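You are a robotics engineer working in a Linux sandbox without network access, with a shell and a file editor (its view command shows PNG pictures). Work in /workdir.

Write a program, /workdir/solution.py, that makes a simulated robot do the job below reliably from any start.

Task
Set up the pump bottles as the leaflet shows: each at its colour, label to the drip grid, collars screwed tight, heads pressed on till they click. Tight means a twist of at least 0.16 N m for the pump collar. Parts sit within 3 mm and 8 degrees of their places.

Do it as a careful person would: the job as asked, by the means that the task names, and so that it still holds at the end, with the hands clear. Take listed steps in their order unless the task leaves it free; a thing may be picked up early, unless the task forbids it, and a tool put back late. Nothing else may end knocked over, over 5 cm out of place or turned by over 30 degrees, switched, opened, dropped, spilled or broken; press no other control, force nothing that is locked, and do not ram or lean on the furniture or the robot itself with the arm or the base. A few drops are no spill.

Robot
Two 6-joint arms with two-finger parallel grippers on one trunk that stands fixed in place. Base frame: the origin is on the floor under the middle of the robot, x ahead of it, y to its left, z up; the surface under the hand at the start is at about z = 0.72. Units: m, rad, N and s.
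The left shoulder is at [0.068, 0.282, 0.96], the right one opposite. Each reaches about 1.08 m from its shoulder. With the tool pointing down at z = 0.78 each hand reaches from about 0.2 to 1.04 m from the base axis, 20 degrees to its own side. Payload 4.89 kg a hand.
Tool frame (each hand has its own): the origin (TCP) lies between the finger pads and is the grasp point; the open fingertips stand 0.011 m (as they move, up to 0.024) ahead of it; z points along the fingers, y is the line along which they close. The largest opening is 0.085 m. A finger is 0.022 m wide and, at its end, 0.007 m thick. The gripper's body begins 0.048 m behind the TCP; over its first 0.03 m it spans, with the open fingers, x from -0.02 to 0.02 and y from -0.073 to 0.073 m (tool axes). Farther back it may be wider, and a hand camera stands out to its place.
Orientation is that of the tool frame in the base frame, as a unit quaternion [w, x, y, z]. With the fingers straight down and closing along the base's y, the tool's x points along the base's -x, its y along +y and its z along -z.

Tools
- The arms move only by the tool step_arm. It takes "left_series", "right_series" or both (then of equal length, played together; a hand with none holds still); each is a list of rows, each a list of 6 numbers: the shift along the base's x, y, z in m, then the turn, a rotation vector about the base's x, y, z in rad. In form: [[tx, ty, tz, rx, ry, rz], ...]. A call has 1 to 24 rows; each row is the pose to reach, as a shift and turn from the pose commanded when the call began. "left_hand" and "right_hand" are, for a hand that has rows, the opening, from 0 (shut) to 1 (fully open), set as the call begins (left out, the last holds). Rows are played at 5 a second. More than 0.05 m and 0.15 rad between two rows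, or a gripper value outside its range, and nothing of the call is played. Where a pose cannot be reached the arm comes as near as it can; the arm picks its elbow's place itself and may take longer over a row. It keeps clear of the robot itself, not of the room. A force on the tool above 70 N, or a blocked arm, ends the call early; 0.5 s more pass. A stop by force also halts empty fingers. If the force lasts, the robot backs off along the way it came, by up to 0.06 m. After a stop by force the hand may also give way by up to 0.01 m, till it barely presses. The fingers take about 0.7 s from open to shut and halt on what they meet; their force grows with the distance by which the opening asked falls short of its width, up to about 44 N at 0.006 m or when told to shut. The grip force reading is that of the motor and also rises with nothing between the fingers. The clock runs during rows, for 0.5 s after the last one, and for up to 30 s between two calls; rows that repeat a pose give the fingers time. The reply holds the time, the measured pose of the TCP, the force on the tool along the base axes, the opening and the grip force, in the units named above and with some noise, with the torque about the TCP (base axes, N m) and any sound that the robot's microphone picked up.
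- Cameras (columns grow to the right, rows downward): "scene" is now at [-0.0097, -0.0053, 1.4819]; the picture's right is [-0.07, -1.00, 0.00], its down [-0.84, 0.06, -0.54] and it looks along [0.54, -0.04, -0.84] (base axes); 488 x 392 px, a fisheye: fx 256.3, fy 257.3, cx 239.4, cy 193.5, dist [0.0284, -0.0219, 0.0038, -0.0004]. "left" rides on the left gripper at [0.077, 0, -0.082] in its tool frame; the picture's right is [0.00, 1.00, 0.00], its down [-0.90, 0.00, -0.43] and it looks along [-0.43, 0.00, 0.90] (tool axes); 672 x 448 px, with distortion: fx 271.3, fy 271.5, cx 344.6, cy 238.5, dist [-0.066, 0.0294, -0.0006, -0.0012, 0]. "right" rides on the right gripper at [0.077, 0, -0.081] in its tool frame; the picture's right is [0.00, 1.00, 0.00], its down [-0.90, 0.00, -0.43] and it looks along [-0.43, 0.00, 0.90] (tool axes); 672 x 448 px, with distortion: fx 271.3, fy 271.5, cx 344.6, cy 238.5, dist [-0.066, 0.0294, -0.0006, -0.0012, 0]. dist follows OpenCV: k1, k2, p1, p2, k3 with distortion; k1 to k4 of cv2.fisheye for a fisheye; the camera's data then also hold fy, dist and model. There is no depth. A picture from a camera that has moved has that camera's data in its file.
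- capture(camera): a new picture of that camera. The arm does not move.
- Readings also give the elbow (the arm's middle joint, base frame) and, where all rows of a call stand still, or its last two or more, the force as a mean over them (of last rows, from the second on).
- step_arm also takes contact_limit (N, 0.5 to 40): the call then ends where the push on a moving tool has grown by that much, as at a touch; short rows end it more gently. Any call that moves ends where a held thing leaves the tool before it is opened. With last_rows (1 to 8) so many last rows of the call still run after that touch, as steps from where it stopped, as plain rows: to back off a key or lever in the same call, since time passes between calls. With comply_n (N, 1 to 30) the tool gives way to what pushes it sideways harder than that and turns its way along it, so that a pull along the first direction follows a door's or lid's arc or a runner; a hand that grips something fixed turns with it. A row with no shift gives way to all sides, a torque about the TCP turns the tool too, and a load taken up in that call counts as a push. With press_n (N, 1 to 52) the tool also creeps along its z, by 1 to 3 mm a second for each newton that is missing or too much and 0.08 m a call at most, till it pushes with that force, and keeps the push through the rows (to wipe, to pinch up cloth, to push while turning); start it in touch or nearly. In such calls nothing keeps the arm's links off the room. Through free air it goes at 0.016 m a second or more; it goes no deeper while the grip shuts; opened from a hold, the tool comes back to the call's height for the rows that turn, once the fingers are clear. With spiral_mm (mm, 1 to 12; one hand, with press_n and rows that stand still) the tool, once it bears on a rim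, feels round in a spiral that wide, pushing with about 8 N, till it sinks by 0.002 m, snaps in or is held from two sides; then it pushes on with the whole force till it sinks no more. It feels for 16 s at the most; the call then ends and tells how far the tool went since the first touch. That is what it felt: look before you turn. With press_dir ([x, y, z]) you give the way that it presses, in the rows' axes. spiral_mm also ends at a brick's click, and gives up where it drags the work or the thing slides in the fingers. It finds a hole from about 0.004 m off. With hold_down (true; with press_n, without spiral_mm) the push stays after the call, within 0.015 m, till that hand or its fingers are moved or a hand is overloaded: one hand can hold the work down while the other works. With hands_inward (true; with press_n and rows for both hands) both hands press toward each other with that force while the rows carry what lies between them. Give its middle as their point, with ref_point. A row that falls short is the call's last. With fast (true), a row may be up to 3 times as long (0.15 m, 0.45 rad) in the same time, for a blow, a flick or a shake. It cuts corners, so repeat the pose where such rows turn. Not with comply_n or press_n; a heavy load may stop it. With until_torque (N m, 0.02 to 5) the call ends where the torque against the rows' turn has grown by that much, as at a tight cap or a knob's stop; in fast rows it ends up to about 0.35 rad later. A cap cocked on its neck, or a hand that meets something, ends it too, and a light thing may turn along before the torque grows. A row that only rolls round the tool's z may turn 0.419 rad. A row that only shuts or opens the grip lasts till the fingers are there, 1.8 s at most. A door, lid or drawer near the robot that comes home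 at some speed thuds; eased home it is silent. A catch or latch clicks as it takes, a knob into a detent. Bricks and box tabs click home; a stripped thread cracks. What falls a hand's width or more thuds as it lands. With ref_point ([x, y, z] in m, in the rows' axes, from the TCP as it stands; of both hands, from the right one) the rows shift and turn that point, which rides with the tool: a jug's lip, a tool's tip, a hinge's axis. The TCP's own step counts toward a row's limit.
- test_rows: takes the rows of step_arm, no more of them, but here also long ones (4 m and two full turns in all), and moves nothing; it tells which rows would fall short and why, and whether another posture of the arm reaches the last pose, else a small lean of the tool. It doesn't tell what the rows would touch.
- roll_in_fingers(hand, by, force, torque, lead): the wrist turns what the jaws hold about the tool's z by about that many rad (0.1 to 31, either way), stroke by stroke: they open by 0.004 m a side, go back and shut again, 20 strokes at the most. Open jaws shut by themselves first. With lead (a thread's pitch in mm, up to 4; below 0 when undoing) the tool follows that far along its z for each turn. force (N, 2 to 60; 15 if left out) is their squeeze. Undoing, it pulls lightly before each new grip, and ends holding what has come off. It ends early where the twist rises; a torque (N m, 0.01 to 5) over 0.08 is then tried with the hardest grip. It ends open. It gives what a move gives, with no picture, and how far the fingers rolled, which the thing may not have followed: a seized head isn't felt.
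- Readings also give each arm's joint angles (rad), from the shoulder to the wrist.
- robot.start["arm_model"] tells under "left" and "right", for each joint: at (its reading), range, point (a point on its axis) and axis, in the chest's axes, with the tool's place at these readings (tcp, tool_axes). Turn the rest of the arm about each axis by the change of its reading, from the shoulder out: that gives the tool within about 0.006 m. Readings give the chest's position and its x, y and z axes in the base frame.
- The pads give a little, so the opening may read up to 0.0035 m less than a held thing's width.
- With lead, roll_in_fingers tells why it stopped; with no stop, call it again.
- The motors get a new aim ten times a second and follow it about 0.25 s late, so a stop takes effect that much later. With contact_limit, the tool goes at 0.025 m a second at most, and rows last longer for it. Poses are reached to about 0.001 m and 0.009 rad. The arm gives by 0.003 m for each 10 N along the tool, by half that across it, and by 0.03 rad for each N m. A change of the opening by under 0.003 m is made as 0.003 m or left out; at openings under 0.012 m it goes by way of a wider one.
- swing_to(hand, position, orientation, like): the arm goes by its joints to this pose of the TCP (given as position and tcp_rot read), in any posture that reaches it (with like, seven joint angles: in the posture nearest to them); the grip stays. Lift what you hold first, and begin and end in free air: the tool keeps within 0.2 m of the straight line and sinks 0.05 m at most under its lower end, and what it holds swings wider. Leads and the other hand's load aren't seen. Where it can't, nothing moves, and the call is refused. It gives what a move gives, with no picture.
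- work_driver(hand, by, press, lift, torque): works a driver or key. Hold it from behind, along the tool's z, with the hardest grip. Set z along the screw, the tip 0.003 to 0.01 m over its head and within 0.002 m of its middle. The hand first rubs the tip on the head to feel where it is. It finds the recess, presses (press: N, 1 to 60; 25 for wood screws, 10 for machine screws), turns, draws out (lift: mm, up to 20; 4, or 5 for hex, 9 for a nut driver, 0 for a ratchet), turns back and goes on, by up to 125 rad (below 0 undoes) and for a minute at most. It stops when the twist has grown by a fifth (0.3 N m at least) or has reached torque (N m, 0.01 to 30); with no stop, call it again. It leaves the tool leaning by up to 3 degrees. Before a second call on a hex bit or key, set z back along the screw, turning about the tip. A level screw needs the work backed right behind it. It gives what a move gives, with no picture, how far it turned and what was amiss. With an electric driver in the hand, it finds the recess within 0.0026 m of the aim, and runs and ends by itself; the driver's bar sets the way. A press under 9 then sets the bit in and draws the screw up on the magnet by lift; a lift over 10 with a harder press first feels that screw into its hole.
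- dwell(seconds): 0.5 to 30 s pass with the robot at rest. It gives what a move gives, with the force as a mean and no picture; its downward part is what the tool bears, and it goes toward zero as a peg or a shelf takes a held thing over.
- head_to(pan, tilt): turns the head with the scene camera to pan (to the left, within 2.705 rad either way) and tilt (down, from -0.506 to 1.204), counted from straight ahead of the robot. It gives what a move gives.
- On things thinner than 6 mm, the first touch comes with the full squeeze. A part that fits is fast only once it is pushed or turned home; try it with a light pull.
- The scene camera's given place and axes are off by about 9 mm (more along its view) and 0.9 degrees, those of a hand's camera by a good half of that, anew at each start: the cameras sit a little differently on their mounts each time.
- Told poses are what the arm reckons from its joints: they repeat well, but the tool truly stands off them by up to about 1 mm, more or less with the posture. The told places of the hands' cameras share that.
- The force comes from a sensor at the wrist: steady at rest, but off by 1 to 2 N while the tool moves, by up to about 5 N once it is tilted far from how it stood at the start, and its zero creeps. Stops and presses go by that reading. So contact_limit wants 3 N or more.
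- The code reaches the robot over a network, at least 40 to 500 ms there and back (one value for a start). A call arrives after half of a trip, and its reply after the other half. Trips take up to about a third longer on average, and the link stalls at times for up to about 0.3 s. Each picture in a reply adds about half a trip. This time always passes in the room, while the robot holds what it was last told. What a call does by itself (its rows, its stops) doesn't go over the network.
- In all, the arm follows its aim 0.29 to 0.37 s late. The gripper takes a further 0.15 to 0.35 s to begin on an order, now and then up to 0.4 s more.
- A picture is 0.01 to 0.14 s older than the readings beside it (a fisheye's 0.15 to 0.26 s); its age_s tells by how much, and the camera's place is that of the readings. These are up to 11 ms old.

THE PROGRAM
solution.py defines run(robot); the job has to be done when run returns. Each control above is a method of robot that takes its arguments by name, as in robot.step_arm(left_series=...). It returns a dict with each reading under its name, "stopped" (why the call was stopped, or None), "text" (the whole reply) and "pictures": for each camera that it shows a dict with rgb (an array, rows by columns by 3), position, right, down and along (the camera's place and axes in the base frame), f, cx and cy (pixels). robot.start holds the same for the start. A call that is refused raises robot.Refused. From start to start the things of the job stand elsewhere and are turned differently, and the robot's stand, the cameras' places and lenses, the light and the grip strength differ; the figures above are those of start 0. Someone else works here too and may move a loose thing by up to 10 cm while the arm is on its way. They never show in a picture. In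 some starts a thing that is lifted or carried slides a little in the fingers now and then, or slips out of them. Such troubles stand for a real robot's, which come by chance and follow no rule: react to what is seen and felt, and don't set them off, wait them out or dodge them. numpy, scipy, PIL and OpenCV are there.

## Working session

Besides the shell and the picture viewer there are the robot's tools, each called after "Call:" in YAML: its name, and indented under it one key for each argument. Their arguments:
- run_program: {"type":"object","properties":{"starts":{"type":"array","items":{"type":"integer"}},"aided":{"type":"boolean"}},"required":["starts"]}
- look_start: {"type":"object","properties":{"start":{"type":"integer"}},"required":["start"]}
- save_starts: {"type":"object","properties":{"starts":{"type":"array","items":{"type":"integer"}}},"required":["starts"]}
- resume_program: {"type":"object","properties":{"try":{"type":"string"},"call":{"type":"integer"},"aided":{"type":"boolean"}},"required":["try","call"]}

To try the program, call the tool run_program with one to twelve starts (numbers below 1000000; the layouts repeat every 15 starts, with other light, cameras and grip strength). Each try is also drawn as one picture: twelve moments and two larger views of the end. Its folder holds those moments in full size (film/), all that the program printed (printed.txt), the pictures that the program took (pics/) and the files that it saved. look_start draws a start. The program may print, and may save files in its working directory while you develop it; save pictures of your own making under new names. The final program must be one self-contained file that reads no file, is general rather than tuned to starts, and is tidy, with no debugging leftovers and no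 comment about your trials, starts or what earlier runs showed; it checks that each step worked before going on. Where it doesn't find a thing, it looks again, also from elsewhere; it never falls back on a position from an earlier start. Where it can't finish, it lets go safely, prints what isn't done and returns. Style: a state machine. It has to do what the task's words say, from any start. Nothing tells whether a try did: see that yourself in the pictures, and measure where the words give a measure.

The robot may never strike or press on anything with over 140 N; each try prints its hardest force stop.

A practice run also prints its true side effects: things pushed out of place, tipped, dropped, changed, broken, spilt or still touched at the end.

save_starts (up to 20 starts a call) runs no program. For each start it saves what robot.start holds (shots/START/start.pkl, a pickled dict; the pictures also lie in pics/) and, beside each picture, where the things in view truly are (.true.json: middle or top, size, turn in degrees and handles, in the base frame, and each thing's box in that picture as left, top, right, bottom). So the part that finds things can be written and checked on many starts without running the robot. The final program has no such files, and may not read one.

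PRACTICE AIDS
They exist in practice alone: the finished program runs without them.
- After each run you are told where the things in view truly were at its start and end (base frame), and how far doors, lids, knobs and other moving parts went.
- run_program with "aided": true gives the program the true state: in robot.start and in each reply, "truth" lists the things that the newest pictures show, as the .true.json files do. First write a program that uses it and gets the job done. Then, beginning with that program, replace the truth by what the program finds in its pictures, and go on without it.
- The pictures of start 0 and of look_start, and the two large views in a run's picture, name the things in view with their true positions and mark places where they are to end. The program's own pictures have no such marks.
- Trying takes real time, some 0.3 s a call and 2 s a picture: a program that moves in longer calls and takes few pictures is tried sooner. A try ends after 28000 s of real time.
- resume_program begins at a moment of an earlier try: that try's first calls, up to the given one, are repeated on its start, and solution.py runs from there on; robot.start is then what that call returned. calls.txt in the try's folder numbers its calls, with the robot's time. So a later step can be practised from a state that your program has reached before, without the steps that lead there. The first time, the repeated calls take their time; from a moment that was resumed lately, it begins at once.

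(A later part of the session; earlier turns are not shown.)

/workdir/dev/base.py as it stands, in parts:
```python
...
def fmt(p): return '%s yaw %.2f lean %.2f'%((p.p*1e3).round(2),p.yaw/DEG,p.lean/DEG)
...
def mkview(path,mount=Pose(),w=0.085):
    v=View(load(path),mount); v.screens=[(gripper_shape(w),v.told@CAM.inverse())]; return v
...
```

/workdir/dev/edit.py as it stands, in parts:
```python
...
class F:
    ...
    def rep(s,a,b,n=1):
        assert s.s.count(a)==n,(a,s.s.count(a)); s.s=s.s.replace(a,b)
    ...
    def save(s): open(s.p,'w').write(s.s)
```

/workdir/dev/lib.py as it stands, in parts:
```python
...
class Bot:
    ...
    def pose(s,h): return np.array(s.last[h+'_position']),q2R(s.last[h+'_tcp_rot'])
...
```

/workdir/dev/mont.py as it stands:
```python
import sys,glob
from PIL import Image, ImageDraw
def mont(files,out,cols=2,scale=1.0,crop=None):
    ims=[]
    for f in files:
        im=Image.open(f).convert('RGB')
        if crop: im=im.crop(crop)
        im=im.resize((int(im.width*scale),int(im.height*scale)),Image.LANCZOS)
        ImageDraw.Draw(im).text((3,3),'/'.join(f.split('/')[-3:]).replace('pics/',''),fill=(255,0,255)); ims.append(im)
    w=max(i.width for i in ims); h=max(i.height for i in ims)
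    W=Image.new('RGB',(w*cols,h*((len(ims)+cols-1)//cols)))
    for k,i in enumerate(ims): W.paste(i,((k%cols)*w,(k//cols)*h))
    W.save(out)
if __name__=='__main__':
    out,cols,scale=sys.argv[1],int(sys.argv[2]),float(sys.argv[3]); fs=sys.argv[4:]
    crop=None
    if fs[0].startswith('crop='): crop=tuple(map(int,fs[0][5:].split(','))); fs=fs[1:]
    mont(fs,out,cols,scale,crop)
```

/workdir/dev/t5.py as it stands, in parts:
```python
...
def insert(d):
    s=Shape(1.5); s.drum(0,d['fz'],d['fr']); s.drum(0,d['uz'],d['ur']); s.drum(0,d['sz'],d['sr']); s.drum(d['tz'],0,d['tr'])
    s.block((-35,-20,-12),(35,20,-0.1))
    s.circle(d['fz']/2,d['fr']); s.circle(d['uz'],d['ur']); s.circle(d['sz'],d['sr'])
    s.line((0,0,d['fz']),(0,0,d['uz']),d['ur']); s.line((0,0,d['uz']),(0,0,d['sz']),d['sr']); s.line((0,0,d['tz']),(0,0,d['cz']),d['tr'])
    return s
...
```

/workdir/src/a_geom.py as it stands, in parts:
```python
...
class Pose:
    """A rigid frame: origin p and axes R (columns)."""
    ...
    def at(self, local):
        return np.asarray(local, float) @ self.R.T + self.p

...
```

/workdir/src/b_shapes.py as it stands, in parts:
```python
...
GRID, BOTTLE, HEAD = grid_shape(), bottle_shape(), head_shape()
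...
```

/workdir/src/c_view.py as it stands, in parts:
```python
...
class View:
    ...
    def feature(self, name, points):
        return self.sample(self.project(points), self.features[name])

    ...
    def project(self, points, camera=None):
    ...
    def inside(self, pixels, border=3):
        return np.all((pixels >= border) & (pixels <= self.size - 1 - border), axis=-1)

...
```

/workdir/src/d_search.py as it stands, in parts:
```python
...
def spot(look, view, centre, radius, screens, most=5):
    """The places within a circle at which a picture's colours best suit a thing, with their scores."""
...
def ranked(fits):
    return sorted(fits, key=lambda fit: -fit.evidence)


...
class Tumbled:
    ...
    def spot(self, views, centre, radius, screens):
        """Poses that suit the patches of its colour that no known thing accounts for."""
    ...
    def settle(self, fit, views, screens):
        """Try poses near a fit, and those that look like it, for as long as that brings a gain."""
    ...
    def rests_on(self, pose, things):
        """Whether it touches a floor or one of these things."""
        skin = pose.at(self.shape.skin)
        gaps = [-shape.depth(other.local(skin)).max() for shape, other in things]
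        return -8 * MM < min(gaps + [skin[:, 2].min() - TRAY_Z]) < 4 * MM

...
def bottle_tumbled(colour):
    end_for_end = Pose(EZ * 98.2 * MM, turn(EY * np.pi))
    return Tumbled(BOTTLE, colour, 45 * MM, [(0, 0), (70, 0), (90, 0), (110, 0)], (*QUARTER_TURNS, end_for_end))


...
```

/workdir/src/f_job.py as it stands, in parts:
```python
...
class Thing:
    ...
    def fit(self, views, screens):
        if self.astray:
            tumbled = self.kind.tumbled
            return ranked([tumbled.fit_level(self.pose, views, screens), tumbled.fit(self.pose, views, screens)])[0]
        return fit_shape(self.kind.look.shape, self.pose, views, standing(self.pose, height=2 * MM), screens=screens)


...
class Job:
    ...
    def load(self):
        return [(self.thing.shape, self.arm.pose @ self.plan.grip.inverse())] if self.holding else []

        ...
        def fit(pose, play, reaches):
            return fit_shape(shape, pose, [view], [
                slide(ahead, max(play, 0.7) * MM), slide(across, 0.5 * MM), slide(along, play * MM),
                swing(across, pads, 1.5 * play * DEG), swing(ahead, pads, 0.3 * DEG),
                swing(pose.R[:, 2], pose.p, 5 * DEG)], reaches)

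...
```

View /workdir/runs/059_start103/film.png

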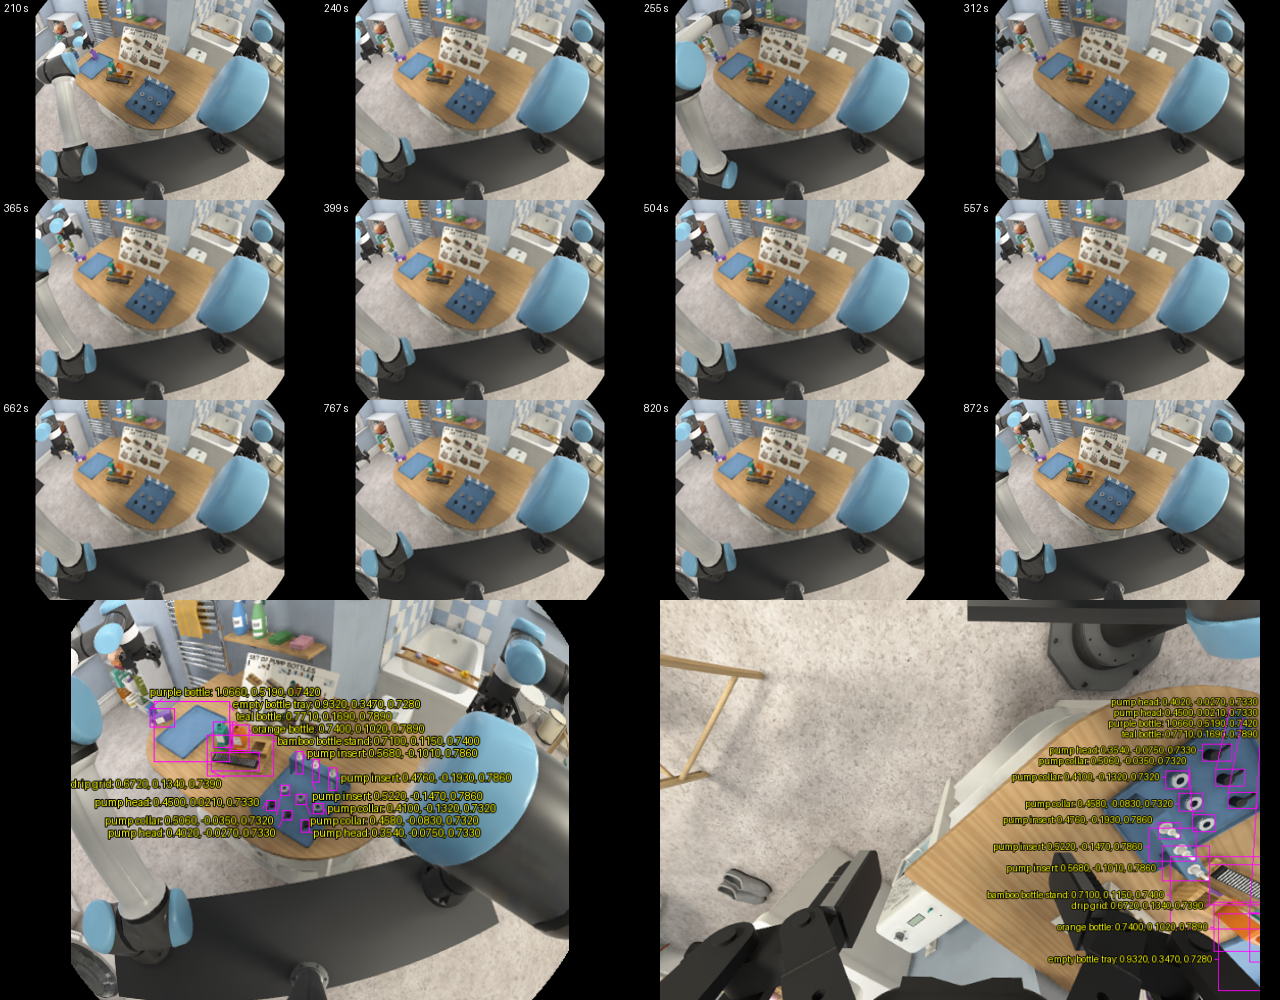

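```bash
cd /workdir && ls runs/059_start103/pics | head -20; sed -n 1,336p src/d_search.py
```

```text
114_left.json
114_left.png
117_left.json
117_left.png
119_left.json
119_left.png
121_left.json
121_left.png
123_left.json
123_left.png
126_left.json
126_left.png
128_left.json
128_left.png
131_left.json
131_left.png
133_left.json
133_left.png
135_left.json
135_left.png


# ----------------------------------------------------------------------------------------------
# Finding things: spotted by their colours, then placed by their edges
# ----------------------------------------------------------------------------------------------

RANDOM = np.random.default_rng(0)
FLOORS = (TRAY_Z, TABLE_Z)
QUARTER_TURNS = tuple(Pose().spun(k * np.pi / 2) for k in (1, 2, 3))
BAR_SHIFTS = tuple(Pose((k * BAR_PITCH * MM, 0, 0)) for k in (-2, -1, 1, 2))


def ring(radius, z, count=8):
    angle = np.arange(count) * 2 * np.pi / count
    return [(radius * np.cos(a), radius * np.sin(a), z) for a in angle]


def dots(xs, ys, zs):
    return list(lattice(xs, ys, zs))


class Clue:
    """A feature that is stronger, by about the full amount, at some points of a thing than at others (mm)."""

    def __init__(self, feature, inside, outside, full, needed=True):
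        self.feature, self.least = feature, -np.inf if needed else 0.4
        self.points = np.array(inside + outside) * MM
        self.weights = np.r_[np.ones(len(inside)) / len(inside), -np.ones(len(outside)) / max(len(outside), 1)] / full

    def rate(self, view, origins, yaws):
        ratings, (x, y, z) = np.zeros(len(origins)), self.points.T
        for first in range(0, len(origins), 2000):
            batch = slice(first, first + 2000)
            c, s = np.cos(yaws[batch, None]), np.sin(yaws[batch, None])
            points = origins[batch, None] + np.stack([c * x - s * y, s * x + c * y, 0 * c + z], -1)
            ratings[batch] = view.feature(self.feature, points) @ self.weights
        return np.clip(ratings, self.least, 1.5)

    def at(self, view, pose):
        return self.rate(view, pose.p[None], np.array([pose.yaw]))[0]


@dataclass(eq=False)
class Look:
    """How a thing looks. Its first clue doesn't depend on how it is turned."""
    shape: Shape
    clues: list
    yaws: range         # degrees: the turns that look different
    floors: tuple       # the heights at which it stands in a tray and outside
    support: float      # the share of its edges that must be found
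    spacing: float      # how near two of them can stand
    lookalikes: tuple = ()  # other poses, in its own frame, that are easily taken for the true one
    reaches: tuple = (5, 3, 2, 1.5)     # pixels: how far from where it was spotted its edges are sought
    grain: float = 2 * MM   # between the places at which it is sought
    telltales: tuple = ()   # clues that tell it from its lookalikes, beside its edges
    flaws: tuple = ()       # clues that show only if it isn't upright

    def merit(self, fit, views):
        return fit.evidence + sum(60 * clue.at(view, fit.pose) for clue in self.telltales for view in views)

    def flawed(self, fit, views, screens):
        return any(clue.at(view, fit.pose) > 1 for clue in self.flaws for view in views
                   if view.sees(fit.pose.at(clue.points), screens).all())


def bottle_look(colour):
    label = Clue("grey", dots((-13, 13), -22.7, (48, 64, 80)), dots((-20, 20), -22.7, (48, 64, 80)), 0.5, needed=False)
    return Look(BOTTLE, [
        Clue(colour, ring(17, 98), ring(42, 98), 0.7),
        Clue("vivid", ring(14, 3), [], 0.8),
        Clue("dark", ring(3, 114, 4), ring(10, 114), 0.3, needed=False),
        Clue(colour, dots((-19, 0, 19), (-19, 19), 98) + dots((-19, 19), 0, 98),
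             dots((-28, 28), (-12, 12), 98) + dots((-12, 12), (-28, 28), 98), 0.6),
        label], range(0, 360, 6), FLOORS, 0.5, 40 * MM, QUARTER_TURNS, telltales=(label,))


TABS = [dots((x - 14, x, x + 14), (1, 3), STAND_TOP) for x in POCKET_X]
STAND_LOOK = Look(STAND, [
    Clue("vivid", ring(2, STAND_TOP, 3), ring(27, STAND_TOP, 6), 0.7),
    *[Clue("vivid", tab, dots((x - 27, x + 27), 2, STAND_TOP) + dots(x, -22, STAND_TOP), 0.8)
      for tab, x in zip(TABS, POCKET_X)],
    Clue("dark", dots(POCKET_X, (22, 42), STAND_TOP), dots(POCKET_X, (-38, -48), STAND_FLOOR), 0.3, needed=False)],
    range(0, 360, 2), (TABLE_Z,), 0.55, 130 * MM, reaches=(8, 5, 3, 2, 1.5))
GRID_LOOK = Look(GRID, [
    Clue("grey", ring(10, 14, 4), ring(45, 14), 0.7),
    Clue("grey", dots(range(-80, 81, 40), (-13, 13), 14), dots(range(-80, 81, 40), (-27, 27), 10), 0.9),
    *[Clue("grey", dots(side * np.array([86, 90, 93]), (-8, 8), 14),
           dots(side * np.array([98, 101, 105]), (-8, 8), 10), 0.8) for side in (-1, 1)]],
    range(0, 180, 3), FLOORS, 0.55, 100 * MM, BAR_SHIFTS, telltales=(
        Clue("dark", *(dots(np.array([-a, 1 - a, a - 1, a]) * BAR_PITCH, (-8, 0, 8), 13.8) for a in (9.5, 9)), 1),))
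INSERT_LOOK = Look(INSERT_TOP, [
    Clue("grey", ring(9, 2), ring(16, 0), 0.8),
    Clue("grey", dots(0, 0, (15, 28)), [], 0.9),
    Clue("dark", ring(16, 0), ring(3, 3, 3) + ring(1, 28, 3), 0.3)], range(1), (RACK_Z,), 0.55, 22 * MM)
COLLAR_LOOK = Look(COLLAR_TOP, [
    Clue("dark", ring(3.5, 17, 4), ring(11.3, 17), 1.4),
    Clue("grey", ring(11.3, 17), ring(23, 10), 0.6)], range(1), FLOORS, 0.6, 28 * MM)
HEAD_LOOK = Look(HEAD, [
    Clue("dark", ring(7, 13, 6), ring(20, 9), 0.7),
    Clue("dark", ring(18, 13, 12), ring(7, 13, 6) + ring(26, 13, 6), -0.3),
    Clue("grey", ring(6, 14, 6), ring(20, 9), 0.7),
    Clue("dark", dots(0, (-17, -21, -25), 13), dots((-8, 8), (-17, -21, -25), 13), 0.6)],
    range(0, 360, 6), FLOORS, 0.68, 20 * MM, flaws=(Clue("dark", ring(1.5, 17, 4), ring(7, 17), 0.55),))
TRAY_LOOK = Look(TRAY, [
    Clue("blue", ring(105, 4, 12), ring(200, 0, 12), 0.8),
    *[Clue("blue", dots(side * 110, (-120, -40, 40, 120), 8), dots(side * 130, (-120, -40, 40, 120), 8), 0.8)
      for side in (-1, 1)],
    Clue("blue", dots((-100, 0, 100), (-130, 130), 8), dots((-100, 0, 100), (-150, 150), 8), 0.8)],
    range(0, 180, 3), (TABLE_Z,), 0.4, 200 * MM, reaches=(8, 5, 3, 2, 1.5), grain=6 * MM)
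LEAFLET_LOOK = Look(LEAFLET, [
    Clue("grey", ring(2, 14, 3), ring(45, 14, 12), 0.5),
    Clue("grey", dots(range(-200, 201, 50), 5, 9), dots(range(-200, 201, 50), -12, 0), 0.9),
    *[Clue("grey", dots(side * 203, 8, 14) + dots(side * 203, 23, 40), dots(side * 222, (5, 20), 0), 0.9)
      for side in (-1, 1)]],
    range(0, 360, 3), (TABLE_Z,), 0.4, 400 * MM, reaches=(8, 5, 3, 2, 1.5), grain=8 * MM)


def standing(pose, spread=4 * MM, height=0.4 * MM):
    """The freedoms of a thing that stands upright."""
    return [slide(EX, spread), slide(EY, spread), slide(EZ, height), swing(EZ, pose.p, 8 * DEG)]


def adrift(pose):
    """The freedoms of a thing as seen by a camera whose own pose is in doubt."""
    return standing(pose, 8 * MM, 8 * MM) + [swing(axis, pose.p, 1 * DEG) for axis in (EX, EY)]


def places(centre, radius, grain, heights):
    offsets = np.arange(-radius, radius, grain)
    points = lattice(offsets, offsets, heights)
    return points[np.hypot(points[:, 0], points[:, 1]) < radius] + (centre[0], centre[1], 0)


def spot(look, view, centre, radius, screens, most=5):
    """The places within a circle at which a picture's colours best suit a thing, with their scores."""
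    origins = places(centre, radius, look.grain, look.floors[0])
    middle = EZ * look.clues[0].points[0, 2]
    origins = origins[view.inside(view.project(origins + middle), 8)]
    yaws, score = np.zeros(len(origins)), np.ones(len(origins))
    for number, clue in enumerate(look.clues):
        if number == 1:
            best = np.argsort(-score)[:3000]
            best = np.repeat(best[view.sees(origins[best] + middle, screens)], len(look.yaws))
            origins, score, yaws = origins[best], score[best], np.resize(look.yaws, len(best)) * DEG
        rating = clue.rate(view, origins, yaws)
        origins, yaws, score = (a[rating > 0.3] for a in (origins, yaws, score * rating))
    spots = []
    while len(score) and len(spots) < most:
        best = score.argmax()
        spots.append((score[best], Pose.upright(*origins[best], yaws[best])))
        apart = np.linalg.norm(origins - origins[best], axis=1) > 15 * MM
        apart |= np.abs(wrap(yaws - yaws[best])) > 150 * DEG
        origins, yaws, score = origins[apart], yaws[apart], score[apart]
    return spots


def ranked(fits):
    return sorted(fits, key=lambda fit: -fit.evidence)


def distinct(fits, support, shape, spacing):
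    """The well supported fits, the surest first, and only one for each thing."""
    found, middles = [], []
    for fit in ranked(fits):
        middle = fit.pose.at(shape.middle)
        if fit.support > support and all(np.linalg.norm(other - middle) > spacing for other in middles):
            found.append(fit)
            middles.append(middle)
    return found


def find(look, views, centre, radius, screens=(), hints=(), freedoms=standing):
    """All things of one look within a circle, the surest first. Hints are poses to try in any case."""
    def fit(pose):
        return fit_shape(look.shape, pose, views, freedoms(pose), look.reaches, screens)

    def best_alike(first):
        alike = [first] + [fit(first.pose @ other) for other in look.lookalikes]
        return max(alike, key=lambda other: look.merit(other, views))

    def grounded(pose):
        in_tray = any(shape is TRAY and (np.abs(tray.local(pose.p)) < TRAY.high)[:2].all() for shape, tray in screens)
        return pose.raised(look.floors[0 if in_tray else -1] - pose.p[2])

    fits = []
    spots = sorted((s for view in views for s in spot(look, view, centre, radius, screens)), key=lambda s: -s[0])
    for pose in [*hints, *(grounded(pose) for _, pose in spots[:16])]:
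        if not any(other.pose.distance(pose) < 4 * MM and other.support > look.support + 0.1 for other in fits):
            first = fit(pose)
            if first.evidence > 0:
                best = best_alike(first)
                if best.count > 40 and not look.flawed(best, views, screens):
                    fits.append(best if best is first else best_alike(best))
    return distinct(fits, look.support, look.shape, look.spacing)


@dataclass(eq=False)
class Tumbled:
    """How a thing looks that may have fallen. Angles are in degrees."""
    shape: Shape
    feature: str
    thickness: float
    rests: list         # the ways in which it can lie: how far its axis leans, and its spin about that axis
    lookalikes: tuple
    mirrors: bool = False   # only its upper side shows its own colour
    support: float = 0.74

    @cached_property
    def probes(self):
        """Points within the shape and just around it, from its middle."""
        points = RANDOM.uniform(self.shape.low - 6 * MM, self.shape.high + 6 * MM, (30000, 3))
        depth = self.shape.depth(points)
        return [points[where][:150] - self.shape.middle
                for where in (np.abs(depth - 1.5 * MM) < MM, np.abs(depth + 4 * MM) < 2 * MM)]

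    def rate(self, views, middles, turns):
        """How well each pose lies on the thing's colour, or on white, and how little of it is left around."""
        inner, outer = (points @ turns.swapaxes(1, 2) + middles[:, None] for points in self.probes)
        if self.mirrors:
            inner = np.take_along_axis(inner, np.argsort(-inner[..., 2:], 1)[:, :30], 1)
        return sum(1.6 * np.maximum(view.feature(self.feature, inner), 0.7 * view.feature("grey", inner)).mean(1)
                   - view.feature(self.feature, outer).mean(1) for view in views)

    def climb(self, views, patch, rest):
        """From poses scattered over a patch, vary the best ones less and less; gives a rating and a pose."""
        middles = RANDOM.choice(patch, 500)
        turns = Rotation.from_euler("ZYZ", [(yaw, *rest) for yaw in np.linspace(0, 360, 500)], degrees=True)
        for spread in (1, 0.8, 0.6, 0.4, 0.3, 0.2, 0):
            ratings = self.rate(views, middles, turns.as_matrix())
            best = np.argsort(-ratings)[:10].repeat(15)
            middles = middles[best] + RANDOM.normal(0, spread * self.thickness / 7, (150, 3))
            turns = Rotation.from_rotvec(RANDOM.normal(0, spread * np.array([0.07, 0.07, 0.2]), (150, 3))) * turns[best]
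        return ratings.max(), Pose(middles[0], turns[0].as_matrix()) @ Pose(-self.shape.middle)

    def spot(self, views, centre, radius, screens):
        """Poses that suit the patches of its colour that no known thing accounts for."""
        views = [view.without([thing for thing in screens if thing[0] not in (STAND, TRAY, RACK)]) for view in views]
        middles = places(centre, radius, radius / 80, np.arange(TABLE_Z + 7 * MM, RACK_Z, 4 * MM))
        score = np.sort([view.patchiness(self.feature, middles, self.thickness) for view in views], 0)[:-1].sum(0)
        middles = middles[np.argsort(-score)[:40000]]
        for shape, pose in screens:
            middles = middles[shape.depth(pose.local(middles)) < -4 * MM]
        spots = []
        for _ in range(8):
            near = np.linalg.norm(middles - middles[:1], axis=1) < np.linalg.norm(self.shape.high - self.shape.middle)
            patch, middles = middles[near], middles[~near]
            spots += [self.climb(views, patch[:len(patch) // 4 + 1], rest) for rest in self.rests if len(patch)]
        return [pose for _, pose in sorted(spots, key=lambda rated: -rated[0])[:12]]

    def freedoms(self, pose):
        slides = [slide(axis, 3 * MM) for axis in np.eye(3)]
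        return slides + [swing(axis, pose.at(self.shape.middle), 8 * DEG) for axis in pose.R.T]

    def fit(self, pose, views, screens, reaches=(5, 3, 2, 1.5)):
        return fit_shape(self.shape, pose, views, self.freedoms(pose), reaches, screens)

    def fit_level(self, pose, views, screens):
        """A fit that keeps its lean."""
        freedoms = standing(Pose(pose.at(self.shape.middle)), height=1 * MM)
        return fit_shape(self.shape, pose, views, freedoms, screens=screens)

    def fit_resting(self, middle, views, screens):
        """The best fit of the thing at rest on a floor, with its middle about over a point."""
        fits = []
        for rest, yaw, floor in itertools.product(self.rests, range(0, 360, 20), FLOORS):
            axes = Rotation.from_euler("ZYZ", (yaw, *rest), degrees=True).as_matrix()
            pose = Pose(middle, axes) @ Pose(-self.shape.middle)
            fits.append(self.fit_level(pose.raised(floor - self.shape.lowest(pose)), views, screens))
        return self.fit_level(ranked(fits)[0].pose, views, screens)

    def settle(self, fit, views, screens):
        """Try poses near a fit, and those that look like it, for as long as that brings a gain."""
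        last = -np.inf
        while fit.evidence > last + 8:
            last = fit.evidence
            poses = [fit.pose.twisted(nudge) for nudge in RANDOM.normal(0, 1.5, (8, 6)) @ self.freedoms(fit.pose)]
            poses += [fit.pose @ other for other in self.lookalikes]
            middle = Pose(self.shape.middle)
            poses += [(fit.pose @ middle).spun(angle * DEG) @ middle.inverse() for angle in range(30, 360, 30)]
            fit = ranked([fit] + [self.fit(pose, views, screens) for pose in poses])[0]
        return fit

    def rests_on(self, pose, things):
        """Whether it touches a floor or one of these things."""
        skin = pose.at(self.shape.skin)
        gaps = [-shape.depth(other.local(skin)).max() for shape, other in things]
        return -8 * MM < min(gaps + [skin[:, 2].min() - TRAY_Z]) < 4 * MM

    def find(self, views, centre, radius, screens, hints=()):
        poses = (*hints, *self.spot(views, centre, radius, screens))
        fits = ranked(self.fit(pose, views, screens, (8, 5, 3, 2, 1.5)) for pose in poses)
        resting = distinct(fits, 0.3, self.shape, self.thickness)[:3] if self.mirrors else []
        fits = [self.settle(fit, views, screens) for fit in fits[:4]]
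        fits += [self.fit_resting(fit.pose.at(self.shape.middle), views, screens) for fit in resting]
        fits = [fit for fit in fits if self.rests_on(fit.pose, screens)]
        return distinct(fits, self.support, self.shape, self.thickness)


def upturned(shape):
    """A thing's pose, in its own frame, when turned on its head about its y axis."""
    return Pose(EZ * shape.high[2], turn(EY * np.pi))


def bottle_tumbled(colour):
    end_for_end = Pose(EZ * 98.2 * MM, turn(EY * np.pi))
    return Tumbled(BOTTLE, colour, 45 * MM, [(0, 0), (70, 0), (90, 0), (110, 0)], (*QUARTER_TURNS, end_for_end))


GRID_TUMBLED = Tumbled(GRID, "grey", 36 * MM, [(0, 0), (12, 0), (15, 90)], BAR_SHIFTS)
INSERT_TUMBLED = Tumbled(INSERT, "grey", 16 * MM, [(40, 0), (65, 0), (83, 0), (97, 0), (115, 0)], ())
COLLAR_TUMBLED = Tumbled(COLLAR, "grey", 28 * MM, [(0, 0), (90, 0), (180, 0)], (upturned(COLLAR),),
                         mirrors=True, support=0.6)
HEAD_TUMBLED = Tumbled(HEAD, "grey", 20 * MM, [(0, 0), (90, 16), (90, 164), (180, 0)], (upturned(HEAD),))


def calibrate_mount(views, stand):
    """Correct the views' mount so that the stand shows in one place from all of them; gives the stand's fit."""
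    spread = np.array([5 * MM, 5 * MM, 9 * MM, DEG, DEG, DEG])
    marks = np.array(dots((-100, 0, 100), 55, STAND_TOP) + dots((-100, 100), -55, STAND_FLOOR)) * MM
    sightings = [(view, view.project(fit.pose.at(marks))) for view in views
                 for fit in find(STAND_LOOK, [view], stand.p, 40 * MM, freedoms=adrift)[:1] if fit.support > 0.7]
    if len(sightings) < 3:
        return Fit(stand, 0, 0.0)

    def poses(x):
        return Pose(x[:3], turn(x[3:6])), stand.shifted((x[6], x[7], 0)).spun(x[8])

    def misses(x):
        mount, placed = poses(x)
        return np.r_[np.ravel([view.project(placed.at(marks), view.told @ mount) - seen for view, seen in sightings]),
                     x[:6] / spread]

    mount, stand = poses(least_squares(misses, np.zeros(9), loss="soft_l1", x_scale=0.01).x)
    for view in views:
        view.camera = view.told @ mount
    return fit_shape(STAND, stand, views, standing(stand), (3, 2, 1.5, 1.5), mount_spread=spread)
```

```bash
cd /workdir && F=$(ls runs/059_start103/pics/*left.png | sort -t/ -k4 -n | head -7); echo $F; python3 dev/mont.py dev/m1.png 3 0.7 $(echo $F | cut -d' ' -f2-7); tail -30 runs/059_start103/trace.txt | cut -c1-200 | grep -v "^    find"; grep -n "tumbled" runs/059_start103/trace.txt | cut -c1-200
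```

```text
runs/059_start103/pics/114_left.png runs/059_start103/pics/117_left.png runs/059_start103/pics/119_left.png runs/059_start103/pics/121_left.png runs/059_start103/pics/123_left.png runs/059_start103/pics/126_left.png runs/059_start103/pics/128_left.png
  #133 t820 r12 o=85  [ 638.5  389.2 1079.9] j-0.23 F [1.1, -0.4, -0.7] Tz 0.00 o85.1 
  #134 look
  #135 t824 r12 o=85  [ 546.8  103.9 1079.7] j-0.23 F [1.0, -0.9, -0.8] Tz 0.00 o85.1 
  #136 look
  #137 t828 r12 o=85  [ 323.3  -96.8 1079.7] j-0.23 F [1.2, -0.1, -1.2] Tz 0.01 o85.1 
  #138 look
  #139 t831 r10 o=85  [ 414.6 -275.5 1080.1] j-0.18 F [1.6, -0.5, -1.2] Tz -0.05 o85.1 
  #140 look
  #141 t835 r15 o=85  [ 713.6   -4.6 1080.6] j-0.18 F [1.3, -0.9, -1.3] Tz 0.01 o85.1 
  #142 look
  #143 t840 r15 o=85  [ 839.5  378.8 1079.5] j-0.18 F [1.6, -0.6, -1.2] Tz 0.03 o85.1 
  #144 look
TAKE_STOCK 12 purple bottle at its tab
    tumbled BOTTLE 39.1s 
CHOOSE 12 purple bottle at its tab
GIVE_UP 0 purple bottle at its tab
  #145 t872 r4   [ 839.4  378.6 1120. ] j-0.18 F [1.1, -0.9, -1.7] Tz 0.03 o85.1 
28:    tumbled BOTTLE 35.3s 
57:    tumbled BOTTLE 30.0s 
86:    tumbled BOTTLE 26.7s 
115:    tumbled BOTTLE 31.7s 
144:    tumbled BOTTLE 39.5s 
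173:    tumbled BOTTLE 31.5s 
202:    tumbled BOTTLE 35.1s 
231:    tumbled BOTTLE 34.5s 
260:    tumbled BOTTLE 30.1s 
289:    tumbled BOTTLE 24.0s 
318:    tumbled BOTTLE 30.0s 
347:    tumbled BOTTLE 39.1s 
```

View /workdir/dev/m1.png

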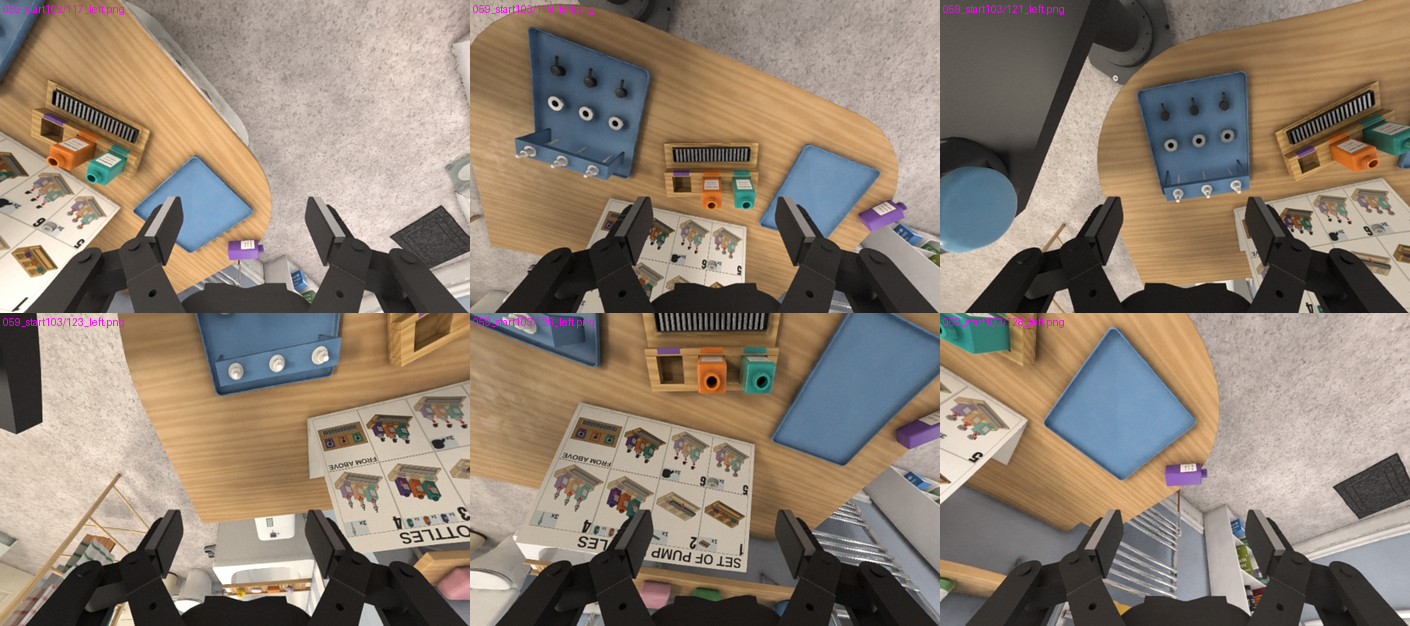

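```bash
cd /workdir && cat src/c_view.py && cat > dev/z1.py <<'EOF'
exec(open('/workdir/dev/base.py').read()); exec(open('/workdir/src/f_job.py').read())
recs=pickle.load(open('/workdir/runs/059_start103/tumbled.pkl','rb')); r=recs[0]
m=Pose(*r['mount']); V=[mkview(f'/workdir/runs/059_start103/pics/{n}_left.png',m) for n in (117,119,121,123,126,128)]
S=[(globals()[a],Pose(p,R)) for a,p,R in r['screens']]
print([(a,p.round(3)) for a,p,R in r['screens']])
T=bottle_tumbled('purple')
t=time.time(); P=T.spot(V,r['centre'],r['radius'],S); print(time.time()-t)
for p in P:
    f=T.fit(p,V,S,(8,5,3,2,1.5)); print(fmt(p),p.at(BOTTLE.middle).round(3),'->',f.pose.at(BOTTLE.middle).round(3),f.count,round(f.support,2),round(f.evidence))
fits=ranked(T.fit(p,V,S,(8,5,3,2,1.5)) for p in P)
for f in fits[:4]:
    g=T.settle(f,V,S); print(fmt(g.pose),g.count,g.support,T.rests_on(g.pose,S),g.pose.at(BOTTLE.skin)[:,2].min())
EOF
python3 dev/z1.py
```

```text
# ----------------------------------------------------------------------------------------------
# Pictures, and fitting shapes to their edges
# ----------------------------------------------------------------------------------------------

def told_pose(picture):
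    axes = np.column_stack([picture["right"], picture["down"], picture["along"]])
    return Pose(picture["position"], Rotation.from_matrix(axes).as_matrix())


class View:
    """A picture of a hand camera. The mount is the camera's true pose in its told pose."""

    def __init__(self, picture, mount, screens=()):
        self.rgb = np.asarray(picture["rgb"], np.float32)
        gain = np.clip(195 / max(np.percentile(self.rgb.mean(-1), 90), 1), 1, 3)
        self.smooth = cv2.GaussianBlur(self.rgb * np.float32(gain), (0, 0), 0.6)
        self.told = told_pose(picture)
        self.camera = self.told @ mount
        self.focal = np.array([picture["f"], picture["fy"]])
        self.centre = np.array([picture["cx"], picture["cy"]])
        self.dist = np.array(picture["dist"], float)
        self.size = np.array(self.rgb.shape[1::-1])
        self.screens = list(screens)

    @property
    def mount(self):
        return self.told.inverse() @ self.camera

    @cached_property
    def features(self):
        """Maps of how teal, purple, orange, blue, colourless and dark the picture is."""
        level = np.log(self.smooth + 8)
        red, blue = level[..., 0] - level[..., 1], level[..., 2] - level[..., 1]
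        maps = {"teal": ramp(-red - np.maximum(blue, 0), 0.18, 0.5),
                "purple": ramp(np.minimum(2 * red, blue), 0.12, 0.32),
                "orange": ramp(np.minimum(1.5 * red, -blue), 0.42, 0.58),
                "blue": ramp(np.minimum(-red, 1.3 * blue), 0.08, 0.18),
                "grey": 1 - ramp(np.hypot(red, blue), 0.1, 0.25),
                "dark": -level.mean(-1)}
        maps["vivid"] = np.max([maps[colour] for colour in COLOURS], axis=0)
        return maps

    def feature(self, name, points):
        return self.sample(self.project(points), self.features[name])

    def without(self, things):
        """This view with nothing counted as grey where these things or its own screens show."""
        kept = np.ones(self.rgb.shape[:2], np.float32)
        for shape, pose in (*self.screens, *things):
            points = pose.at(shape.skin)
            points = points[self.inside(self.project(points), -20)]
            radii = self.focal[0] * shape.grain / np.linalg.norm(points - self.camera.p, axis=1)
            for pixel, radius in zip(np.rint(self.project(points)).astype(int).tolist(), radii):
                cv2.circle(kept, pixel, round(radius), 0, cv2.FILLED)
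        view = copy(self)
        view.features = {**self.features, "grey": kept * self.features["grey"]}
        return view

    def patchiness(self, name, points, size):
        """How much a feature stands out at these points as a patch of about this size."""
        spread = size * self.focal[0] / (self.camera.p[2] - points[:, 2].mean())
        inner, outer = (cv2.GaussianBlur(self.features[name], (0, 0), share * spread) for share in (0.3, 1.0))
        pixels = self.project(points)
        return self.sample(pixels, inner - outer) * self.inside(pixels)

    def project(self, points, camera=None):
        local = (camera or self.camera).local(points)
        xy = np.clip(local[..., :2] / np.maximum(local[..., 2:], 1e-4), -3, 3)
        x, y = xy[..., 0], xy[..., 1]
        k1, k2, p1, p2, k3 = self.dist
        r2 = x * x + y * y
        gain = 1 + r2 * (k1 + r2 * (k2 + r2 * k3))
        bent = np.stack([x * gain + 2 * p1 * x * y + p2 * (r2 + 2 * x * x),
                         y * gain + 2 * p2 * x * y + p1 * (r2 + 2 * y * y)], -1)
        return bent * self.focal + self.centre

    def inside(self, pixels, border=3):
        return np.all((pixels >= border) & (pixels <= self.size - 1 - border), axis=-1)

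    def sample(self, pixels, image=None):
        image = self.smooth if image is None else image
        flat = np.asarray(pixels, np.float32).reshape(-1, 2)
        padded = np.resize(flat, (len(flat) // 1024 + 1, 1024, 2))
        values = cv2.remap(image, padded, None, cv2.INTER_LINEAR, borderMode=cv2.BORDER_REPLICATE)
        return values.reshape(-1, *image.shape[2:])[:len(flat)].reshape(*pixels.shape[:-1], *image.shape[2:])

    def sees(self, points, screens=()):
        """Which points lie in the picture with none of the known things before them."""
        seen = self.inside(self.project(points))
        for shape, pose in (*self.screens, *screens):
            seen &= ~shape.hides(pose.local(points), pose.local(self.camera.p), 1.2 * MM)
        return seen

    def outline(self, shape, pose, screens=()):
        """The shape's visible edge points (own frame), their pixels and the edges' normals there."""
        points, tangents = shape.edges(pose.local(self.camera.p))
        keep = self.sees(pose.at(points), screens)
        points, tangents = points[keep], tangents[keep]
        pixels = self.project(pose.at(points))
        along = unit(self.project(pose.at(points + tangents * 1e-4)) - pixels)
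        return points, pixels, along[:, ::-1] * (1, -1)

    def find_edges(self, pixels, normals, reach):
        """Offset of the best edge within reach of each pixel along its normal, and its strength."""
        offsets = np.arange(-reach - 1.5, reach + 1.6, 0.5)
        along = normals[:, ::-1] * (1, -1)
        line = pixels[:, None] + offsets[:, None] * normals[:, None]
        profile = sum(self.sample(line + side * along[:, None]) for side in (-1.2, 0, 1.2)) / 3
        slope = np.linalg.norm(profile[:, 2:] - profile[:, :-2], axis=-1)
        before, here, after = slope[:, :-2], slope[:, 1:-1], slope[:, 2:]
        offsets = offsets[2:-2]
        worth = np.where((here >= before) & (here > after), np.sqrt(here), 0) * np.exp(-0.7 * (offsets / reach) ** 2)
        best = np.arange(len(pixels)), worth.argmax(1)
        curve = np.minimum(before[best] - 2 * here[best] + after[best], -1e-6)
        found = offsets[best[1]] + 0.25 * (before[best] - after[best]) / curve
        strength = np.where(worth[best] > 0, here[best], 0)
        return np.where(strength > 0, found, 0), strength


@dataclass
class Fit:
    """Outcome of a fit: the pose, how many edge points were expected and the share that was found."""
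    pose: Pose
    count: int
    support: float

    @property
    def evidence(self):
        return self.count * (self.support - 0.35)


def fit_shape(shape, pose, views, freedoms, reaches=(5, 3, 2, 1.5), screens=(), mount_spread=None):
    """Move a shape within its freedoms until its edges lie on those of the pictures.

    With mount_spread the camera's mount is fitted along with it and the views are updated.
    """
    freedoms = np.array(freedoms)
    n = len(freedoms)
    amounts = np.zeros(n + (0 if mount_spread is None else 6))
    first_mount = views[0].mount

    def poses(x):
        if mount_spread is None:
            return pose.twisted(x[:n] @ freedoms), first_mount
        change = x[n:] * mount_spread
        return pose.twisted(x[:n] @ freedoms), first_mount @ Pose(change[:3], turn(change[3:]))

    def misses(x, matches):
        placed, mount = poses(x)
        return np.concatenate([np.sum((view.project(placed.at(points), view.told @ mount) - found) * normals, 1)
                               for view, points, normals, found in matches])

    for reach in reaches:
        matches, strengths = [], []
        for view in views:
            points, pixels, normals = view.outline(shape, poses(amounts)[0], screens)
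            if len(points):
                offsets, strength = view.find_edges(pixels, normals, reach)
                matches.append((view, points, normals, pixels + offsets[:, None] * normals))
                strengths.append(strength)
        if not matches:
            return Fit(pose, 0, 0.0)
        strength = np.concatenate(strengths)
        trust = np.clip((strength - 3) / 20, 0, 1)
        miss = misses(amounts, matches)
        slopes = np.column_stack([(misses(amounts + 1e-3 * e, matches) - miss) / 1e-3 for e in np.eye(len(amounts))])
        step = np.zeros(len(amounts))
        for scale in reach * np.array([0.8, 0.6, 0.4, 0.3, 0.25, 0.25]):
            weights = trust / (1 + ((miss + slopes @ step) / scale) ** 2) ** 2
            weighted = slopes.T * weights
            step = -np.linalg.solve(weighted @ slopes + np.eye(len(step)), weighted @ miss + amounts)
        amounts = amounts + step
        if mount_spread is not None:
            for view in views:
                view.camera = view.told @ poses(amounts)[1]
    found = (np.abs(misses(amounts, matches)) < 0.8) & (strength > 7)
    return Fit(poses(amounts)[0], len(found), found.mean())
[('STAND', array([0.709, 0.116, 0.72 ])), ('GRID', array([0.67 , 0.134, 0.732])), ('BOTTLE', array([0.77 , 0.17 , 0.732])), ('BOTTLE', array([0.738, 0.102, 0.732])), ('TRAY', array([0.931, 0.346, 0.719])), ('TRAY', array([ 0.461, -0.086,  0.72 ])), ('LEAFLET', array([ 0.81 , -0.035,  0.72 ])), ('RACK', array([ 0.521, -0.147,  0.813])), ('INSERT', array([ 0.567, -0.101,  0.813])), ('INSERT', array([ 0.521, -0.147,  0.813])), ('INSERT', array([ 0.475, -0.192,  0.813])), ('COLLAR_TOP', array([ 0.457, -0.082,  0.724])), ('COLLAR_TOP', array([ 0.409, -0.13 ,  0.724])), ('COLLAR_TOP', array([ 0.505, -0.034,  0.724])), ('HEAD',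 array([ 0.36 , -0.081,  0.724])), ('HEAD', array([ 0.408, -0.033,  0.724])), ('HEAD', array([0.456, 0.015, 0.724]))]
4.567532300949097
[1115.93  493.86  777.27] yaw 37.88 lean 111.79 [1.162 0.52  0.756] -> [1.162 0.52  0.762] 387 0.28 -25
[1168.33  533.01  687.59] yaw 51.18 lean 9.54 [1.16  0.528 0.744] -> [1.166 0.524 0.747] 689 0.22 -92
[1052.96  516.34  748.89] yaw 57.32 lean 61.85 [1.075 0.562 0.776] -> [1.078 0.56  0.78 ] 402 0.25 -39
[1088.49  563.3   706.45] yaw -109.98 lean 12.02 [1.084 0.574 0.762] -> [1.088 0.572 0.765] 723 0.25 -75
[1055.26  523.71  762.35] yaw 57.10 lean 89.62 [1.088 0.57  0.763] -> [1.088 0.573 0.764] 362 0.26 -34
[1047.96  521.04  774.27] yaw 54.92 lean 98.42 [1.083 0.565 0.766] -> [1.084 0.566 0.768] 366 0.26 -34
[1054.72  545.12  734.09] yaw -16.31 lean 66.35 [1.099 0.518 0.757] -> [1.099 0.517 0.755] 710 0.19 -112
[1073.46  538.03  724.6 ] yaw -6.83 lean 68.36 [1.126 0.535 0.746] -> [1.123 0.532 0.744] 657 0.22 -84
[1074.83  544.73  725.28] yaw 2.79 lean 77.21 [1.13  0.536 0.738] -> [1.128 0.53  0.736] 633 0.25 -64
[1071.28  518.79  747.5 ] yaw 51.65 lean 91.00 [1.101 0.567 0.747] -> [1.101 0.567 0.747] 359 0.25 -36
[1050.68  522.76  769.22] yaw 34.35 lean 103.58 [1.092 0.56  0.756] -> [1.093 0.56  0.759] 319 0.25 -31
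[1072.28  496.01  712.19] yaw -116.35 lean 15.37 [1.087 0.498 0.767] -> [1.083 0.496 0.768] 758 0.28 -53
[1108.79  520.9   764.36] yaw 3.12 lean 91.11 620 0.45161290322580644 False 0.7399255735203093
[1047.04  538.71  799.53] yaw 18.42 lean 126.74 363 0.42699724517906334 True 0.7218814418957343
[1127.99  589.48  797.88] yaw 28.27 lean 112.25 623 0.43659711075441415 False 0.741023551681451
[1035.55  535.82  809.39] yaw 0.69 lean 119.73 452 0.4026548672566372 False 0.7402091202888168
```

```bash
cd /workdir && nproc && cat dev/edit.py && ls runs/*/tumbled.pkl | wc -l && cp -r src backup/src_060 && python3 - <<'EOF'
import sys; sys.path.insert(0,'/workdir/dev')
from edit import F
f=F('d_search.py')
f.rep('''        return sum(1.6 * np.maximum(view.feature(self.feature, inner), 0.7 * view.feature("grey", inner)).mean(1)
                   - view.feature(self.feature, outer).mean(1) for view in views)
''','''        ratings = 0
        for view in views:
            own, white = view.feature(self.feature, inner), view.feature("grey", inner)
            covered = np.minimum(np.maximum(own, 0.7 * white).mean(1), 2 * own.mean(1))
            ratings += (1.6 * covered - view.feature(self.feature, outer).mean(1)) * view.inside(view.project(middles))
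        return ratings
''')
f.save()
EOF
python3 dev/z1.py
```

```text
2
import re
class F:
    def __init__(s,p): s.p='/workdir/src/'+p; s.s=open(s.p).read()
    def rep(s,a,b,n=1):
        assert s.s.count(a)==n,(a,s.s.count(a)); s.s=s.s.replace(a,b)
    def method(s,name,new):
        m=re.search(r'(    @staticmethod\n|    @property\n)?    def %s\(.*?(?=\n    def |\n    @|\n    # ----|\n\ndef |\n\n@|\n\n[A-Zc])'%name,s.s,re.S); assert m,name
        s.s=s.s[:m.start()]+new+s.s[m.end()+(0 if new else 1):]
    def func(s,name,new):
        m=re.search(r'^def %s\(.*?(?=\n\n\n)'%name,s.s,re.S|re.M); assert m,name
        s.s=s.s[:m.start()]+new.rstrip('\n')+s.s[m.end():]
    def save(s): open(s.p,'w').write(s.s)
15
[('STAND', array([0.709, 0.116, 0.72 ])), ('GRID', array([0.67 , 0.134, 0.732])), ('BOTTLE', array([0.77 , 0.17 , 0.732])), ('BOTTLE', array([0.738, 0.102, 0.732])), ('TRAY', array([0.931, 0.346, 0.719])), ('TRAY', array([ 0.461, -0.086,  0.72 ])), ('LEAFLET', array([ 0.81 , -0.035,  0.72 ])), ('RACK', array([ 0.521, -0.147,  0.813])), ('INSERT', array([ 0.567, -0.101,  0.813])), ('INSERT', array([ 0.521, -0.147,  0.813])), ('INSERT', array([ 0.475, -0.192,  0.813])), ('COLLAR_TOP', array([ 0.457, -0.082,  0.724])), ('COLLAR_TOP', array([ 0.409, -0.13 ,  0.724])), ('COLLAR_TOP', array([ 0.505, -0.034,  0.724])), ('HEAD', array([ 0.36 , -0.081,  0.724])), ('HEAD', array([ 0.408, -0.033,  0.724])), ('HEAD', array([0.456, 0.015, 0.724]))]
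4.773914098739624
[1092.3   554.2   692.14] yaw -22.69 lean 54.07 [1.133 0.533 0.726] -> [1.129 0.535 0.725] 718 0.25 -69
[1064.27  505.41  720.11] yaw -101.84 lean 14.71 [1.078 0.5   0.775] -> [1.075 0.494 0.775] 741 0.25 -73
[1067.93  467.79  740.15] yaw 65.00 lean 74.83 [1.081 0.521 0.755] -> [1.079 0.517 0.753] 514 0.3 -28
[1065.72  465.    735.28] yaw 65.69 lean 78.14 [1.082 0.518 0.747] -> [1.081 0.517 0.748] 517 0.32 -17
[1132.64  511.37  766.46] yaw -147.87 lean 102.21 [1.081 0.491 0.754] -> [1.085 0.489 0.756] 802 0.25 -80
[1076.57  540.71  718.47] yaw -17.11 lean 79.75 [1.132 0.534 0.729] -> [1.129 0.534 0.726] 683 0.23 -82
[1129.81  530.07  667.8 ] yaw -137.14 lean 4.27 [1.134 0.529 0.725] -> [1.134 0.528 0.723] 812 0.24 -90
[1017.87  479.55  764.71] yaw 14.62 lean 62.89 [1.068 0.487 0.791] -> [1.07  0.488 0.789] 705 0.31 -29
[1053.69  480.91  728.46] yaw -136.45 lean 13.02 [1.067 0.482 0.784] -> [1.071 0.483 0.781] 754 0.26 -69
[1074.14  526.55  728.06] yaw 9.47 lean 83.16 [1.131 0.523 0.735] -> [1.13  0.525 0.732] 571 0.25 -58
[1124.52  503.24  741.37] yaw 97.48 lean 110.65 [1.103 0.552 0.721] -> [1.106 0.548 0.719] 487 0.31 -18
[1160.07  527.37  716.4 ] yaw 163.14 lean 81.56 [1.108 0.55  0.725] -> [1.106 0.547 0.726] 642 0.34 -7
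[1130.82  507.42  690.64] yaw -145.60 lean 60.82 655 0.49312977099236643 False 0.6684473873231036
[1073.97  461.58  742.61] yaw -80.51 lean 90.80 665 0.8827067669172932 True 0.7186848339573867
[1159.59  556.5   735.68] yaw -169.10 lean 96.44 810 0.4654320987654321 False 0.7022326561782999
[1074.85  461.87  741.56] yaw -79.38 lean 90.05 681 0.8839941262848752 True 0.7187273177683232
```

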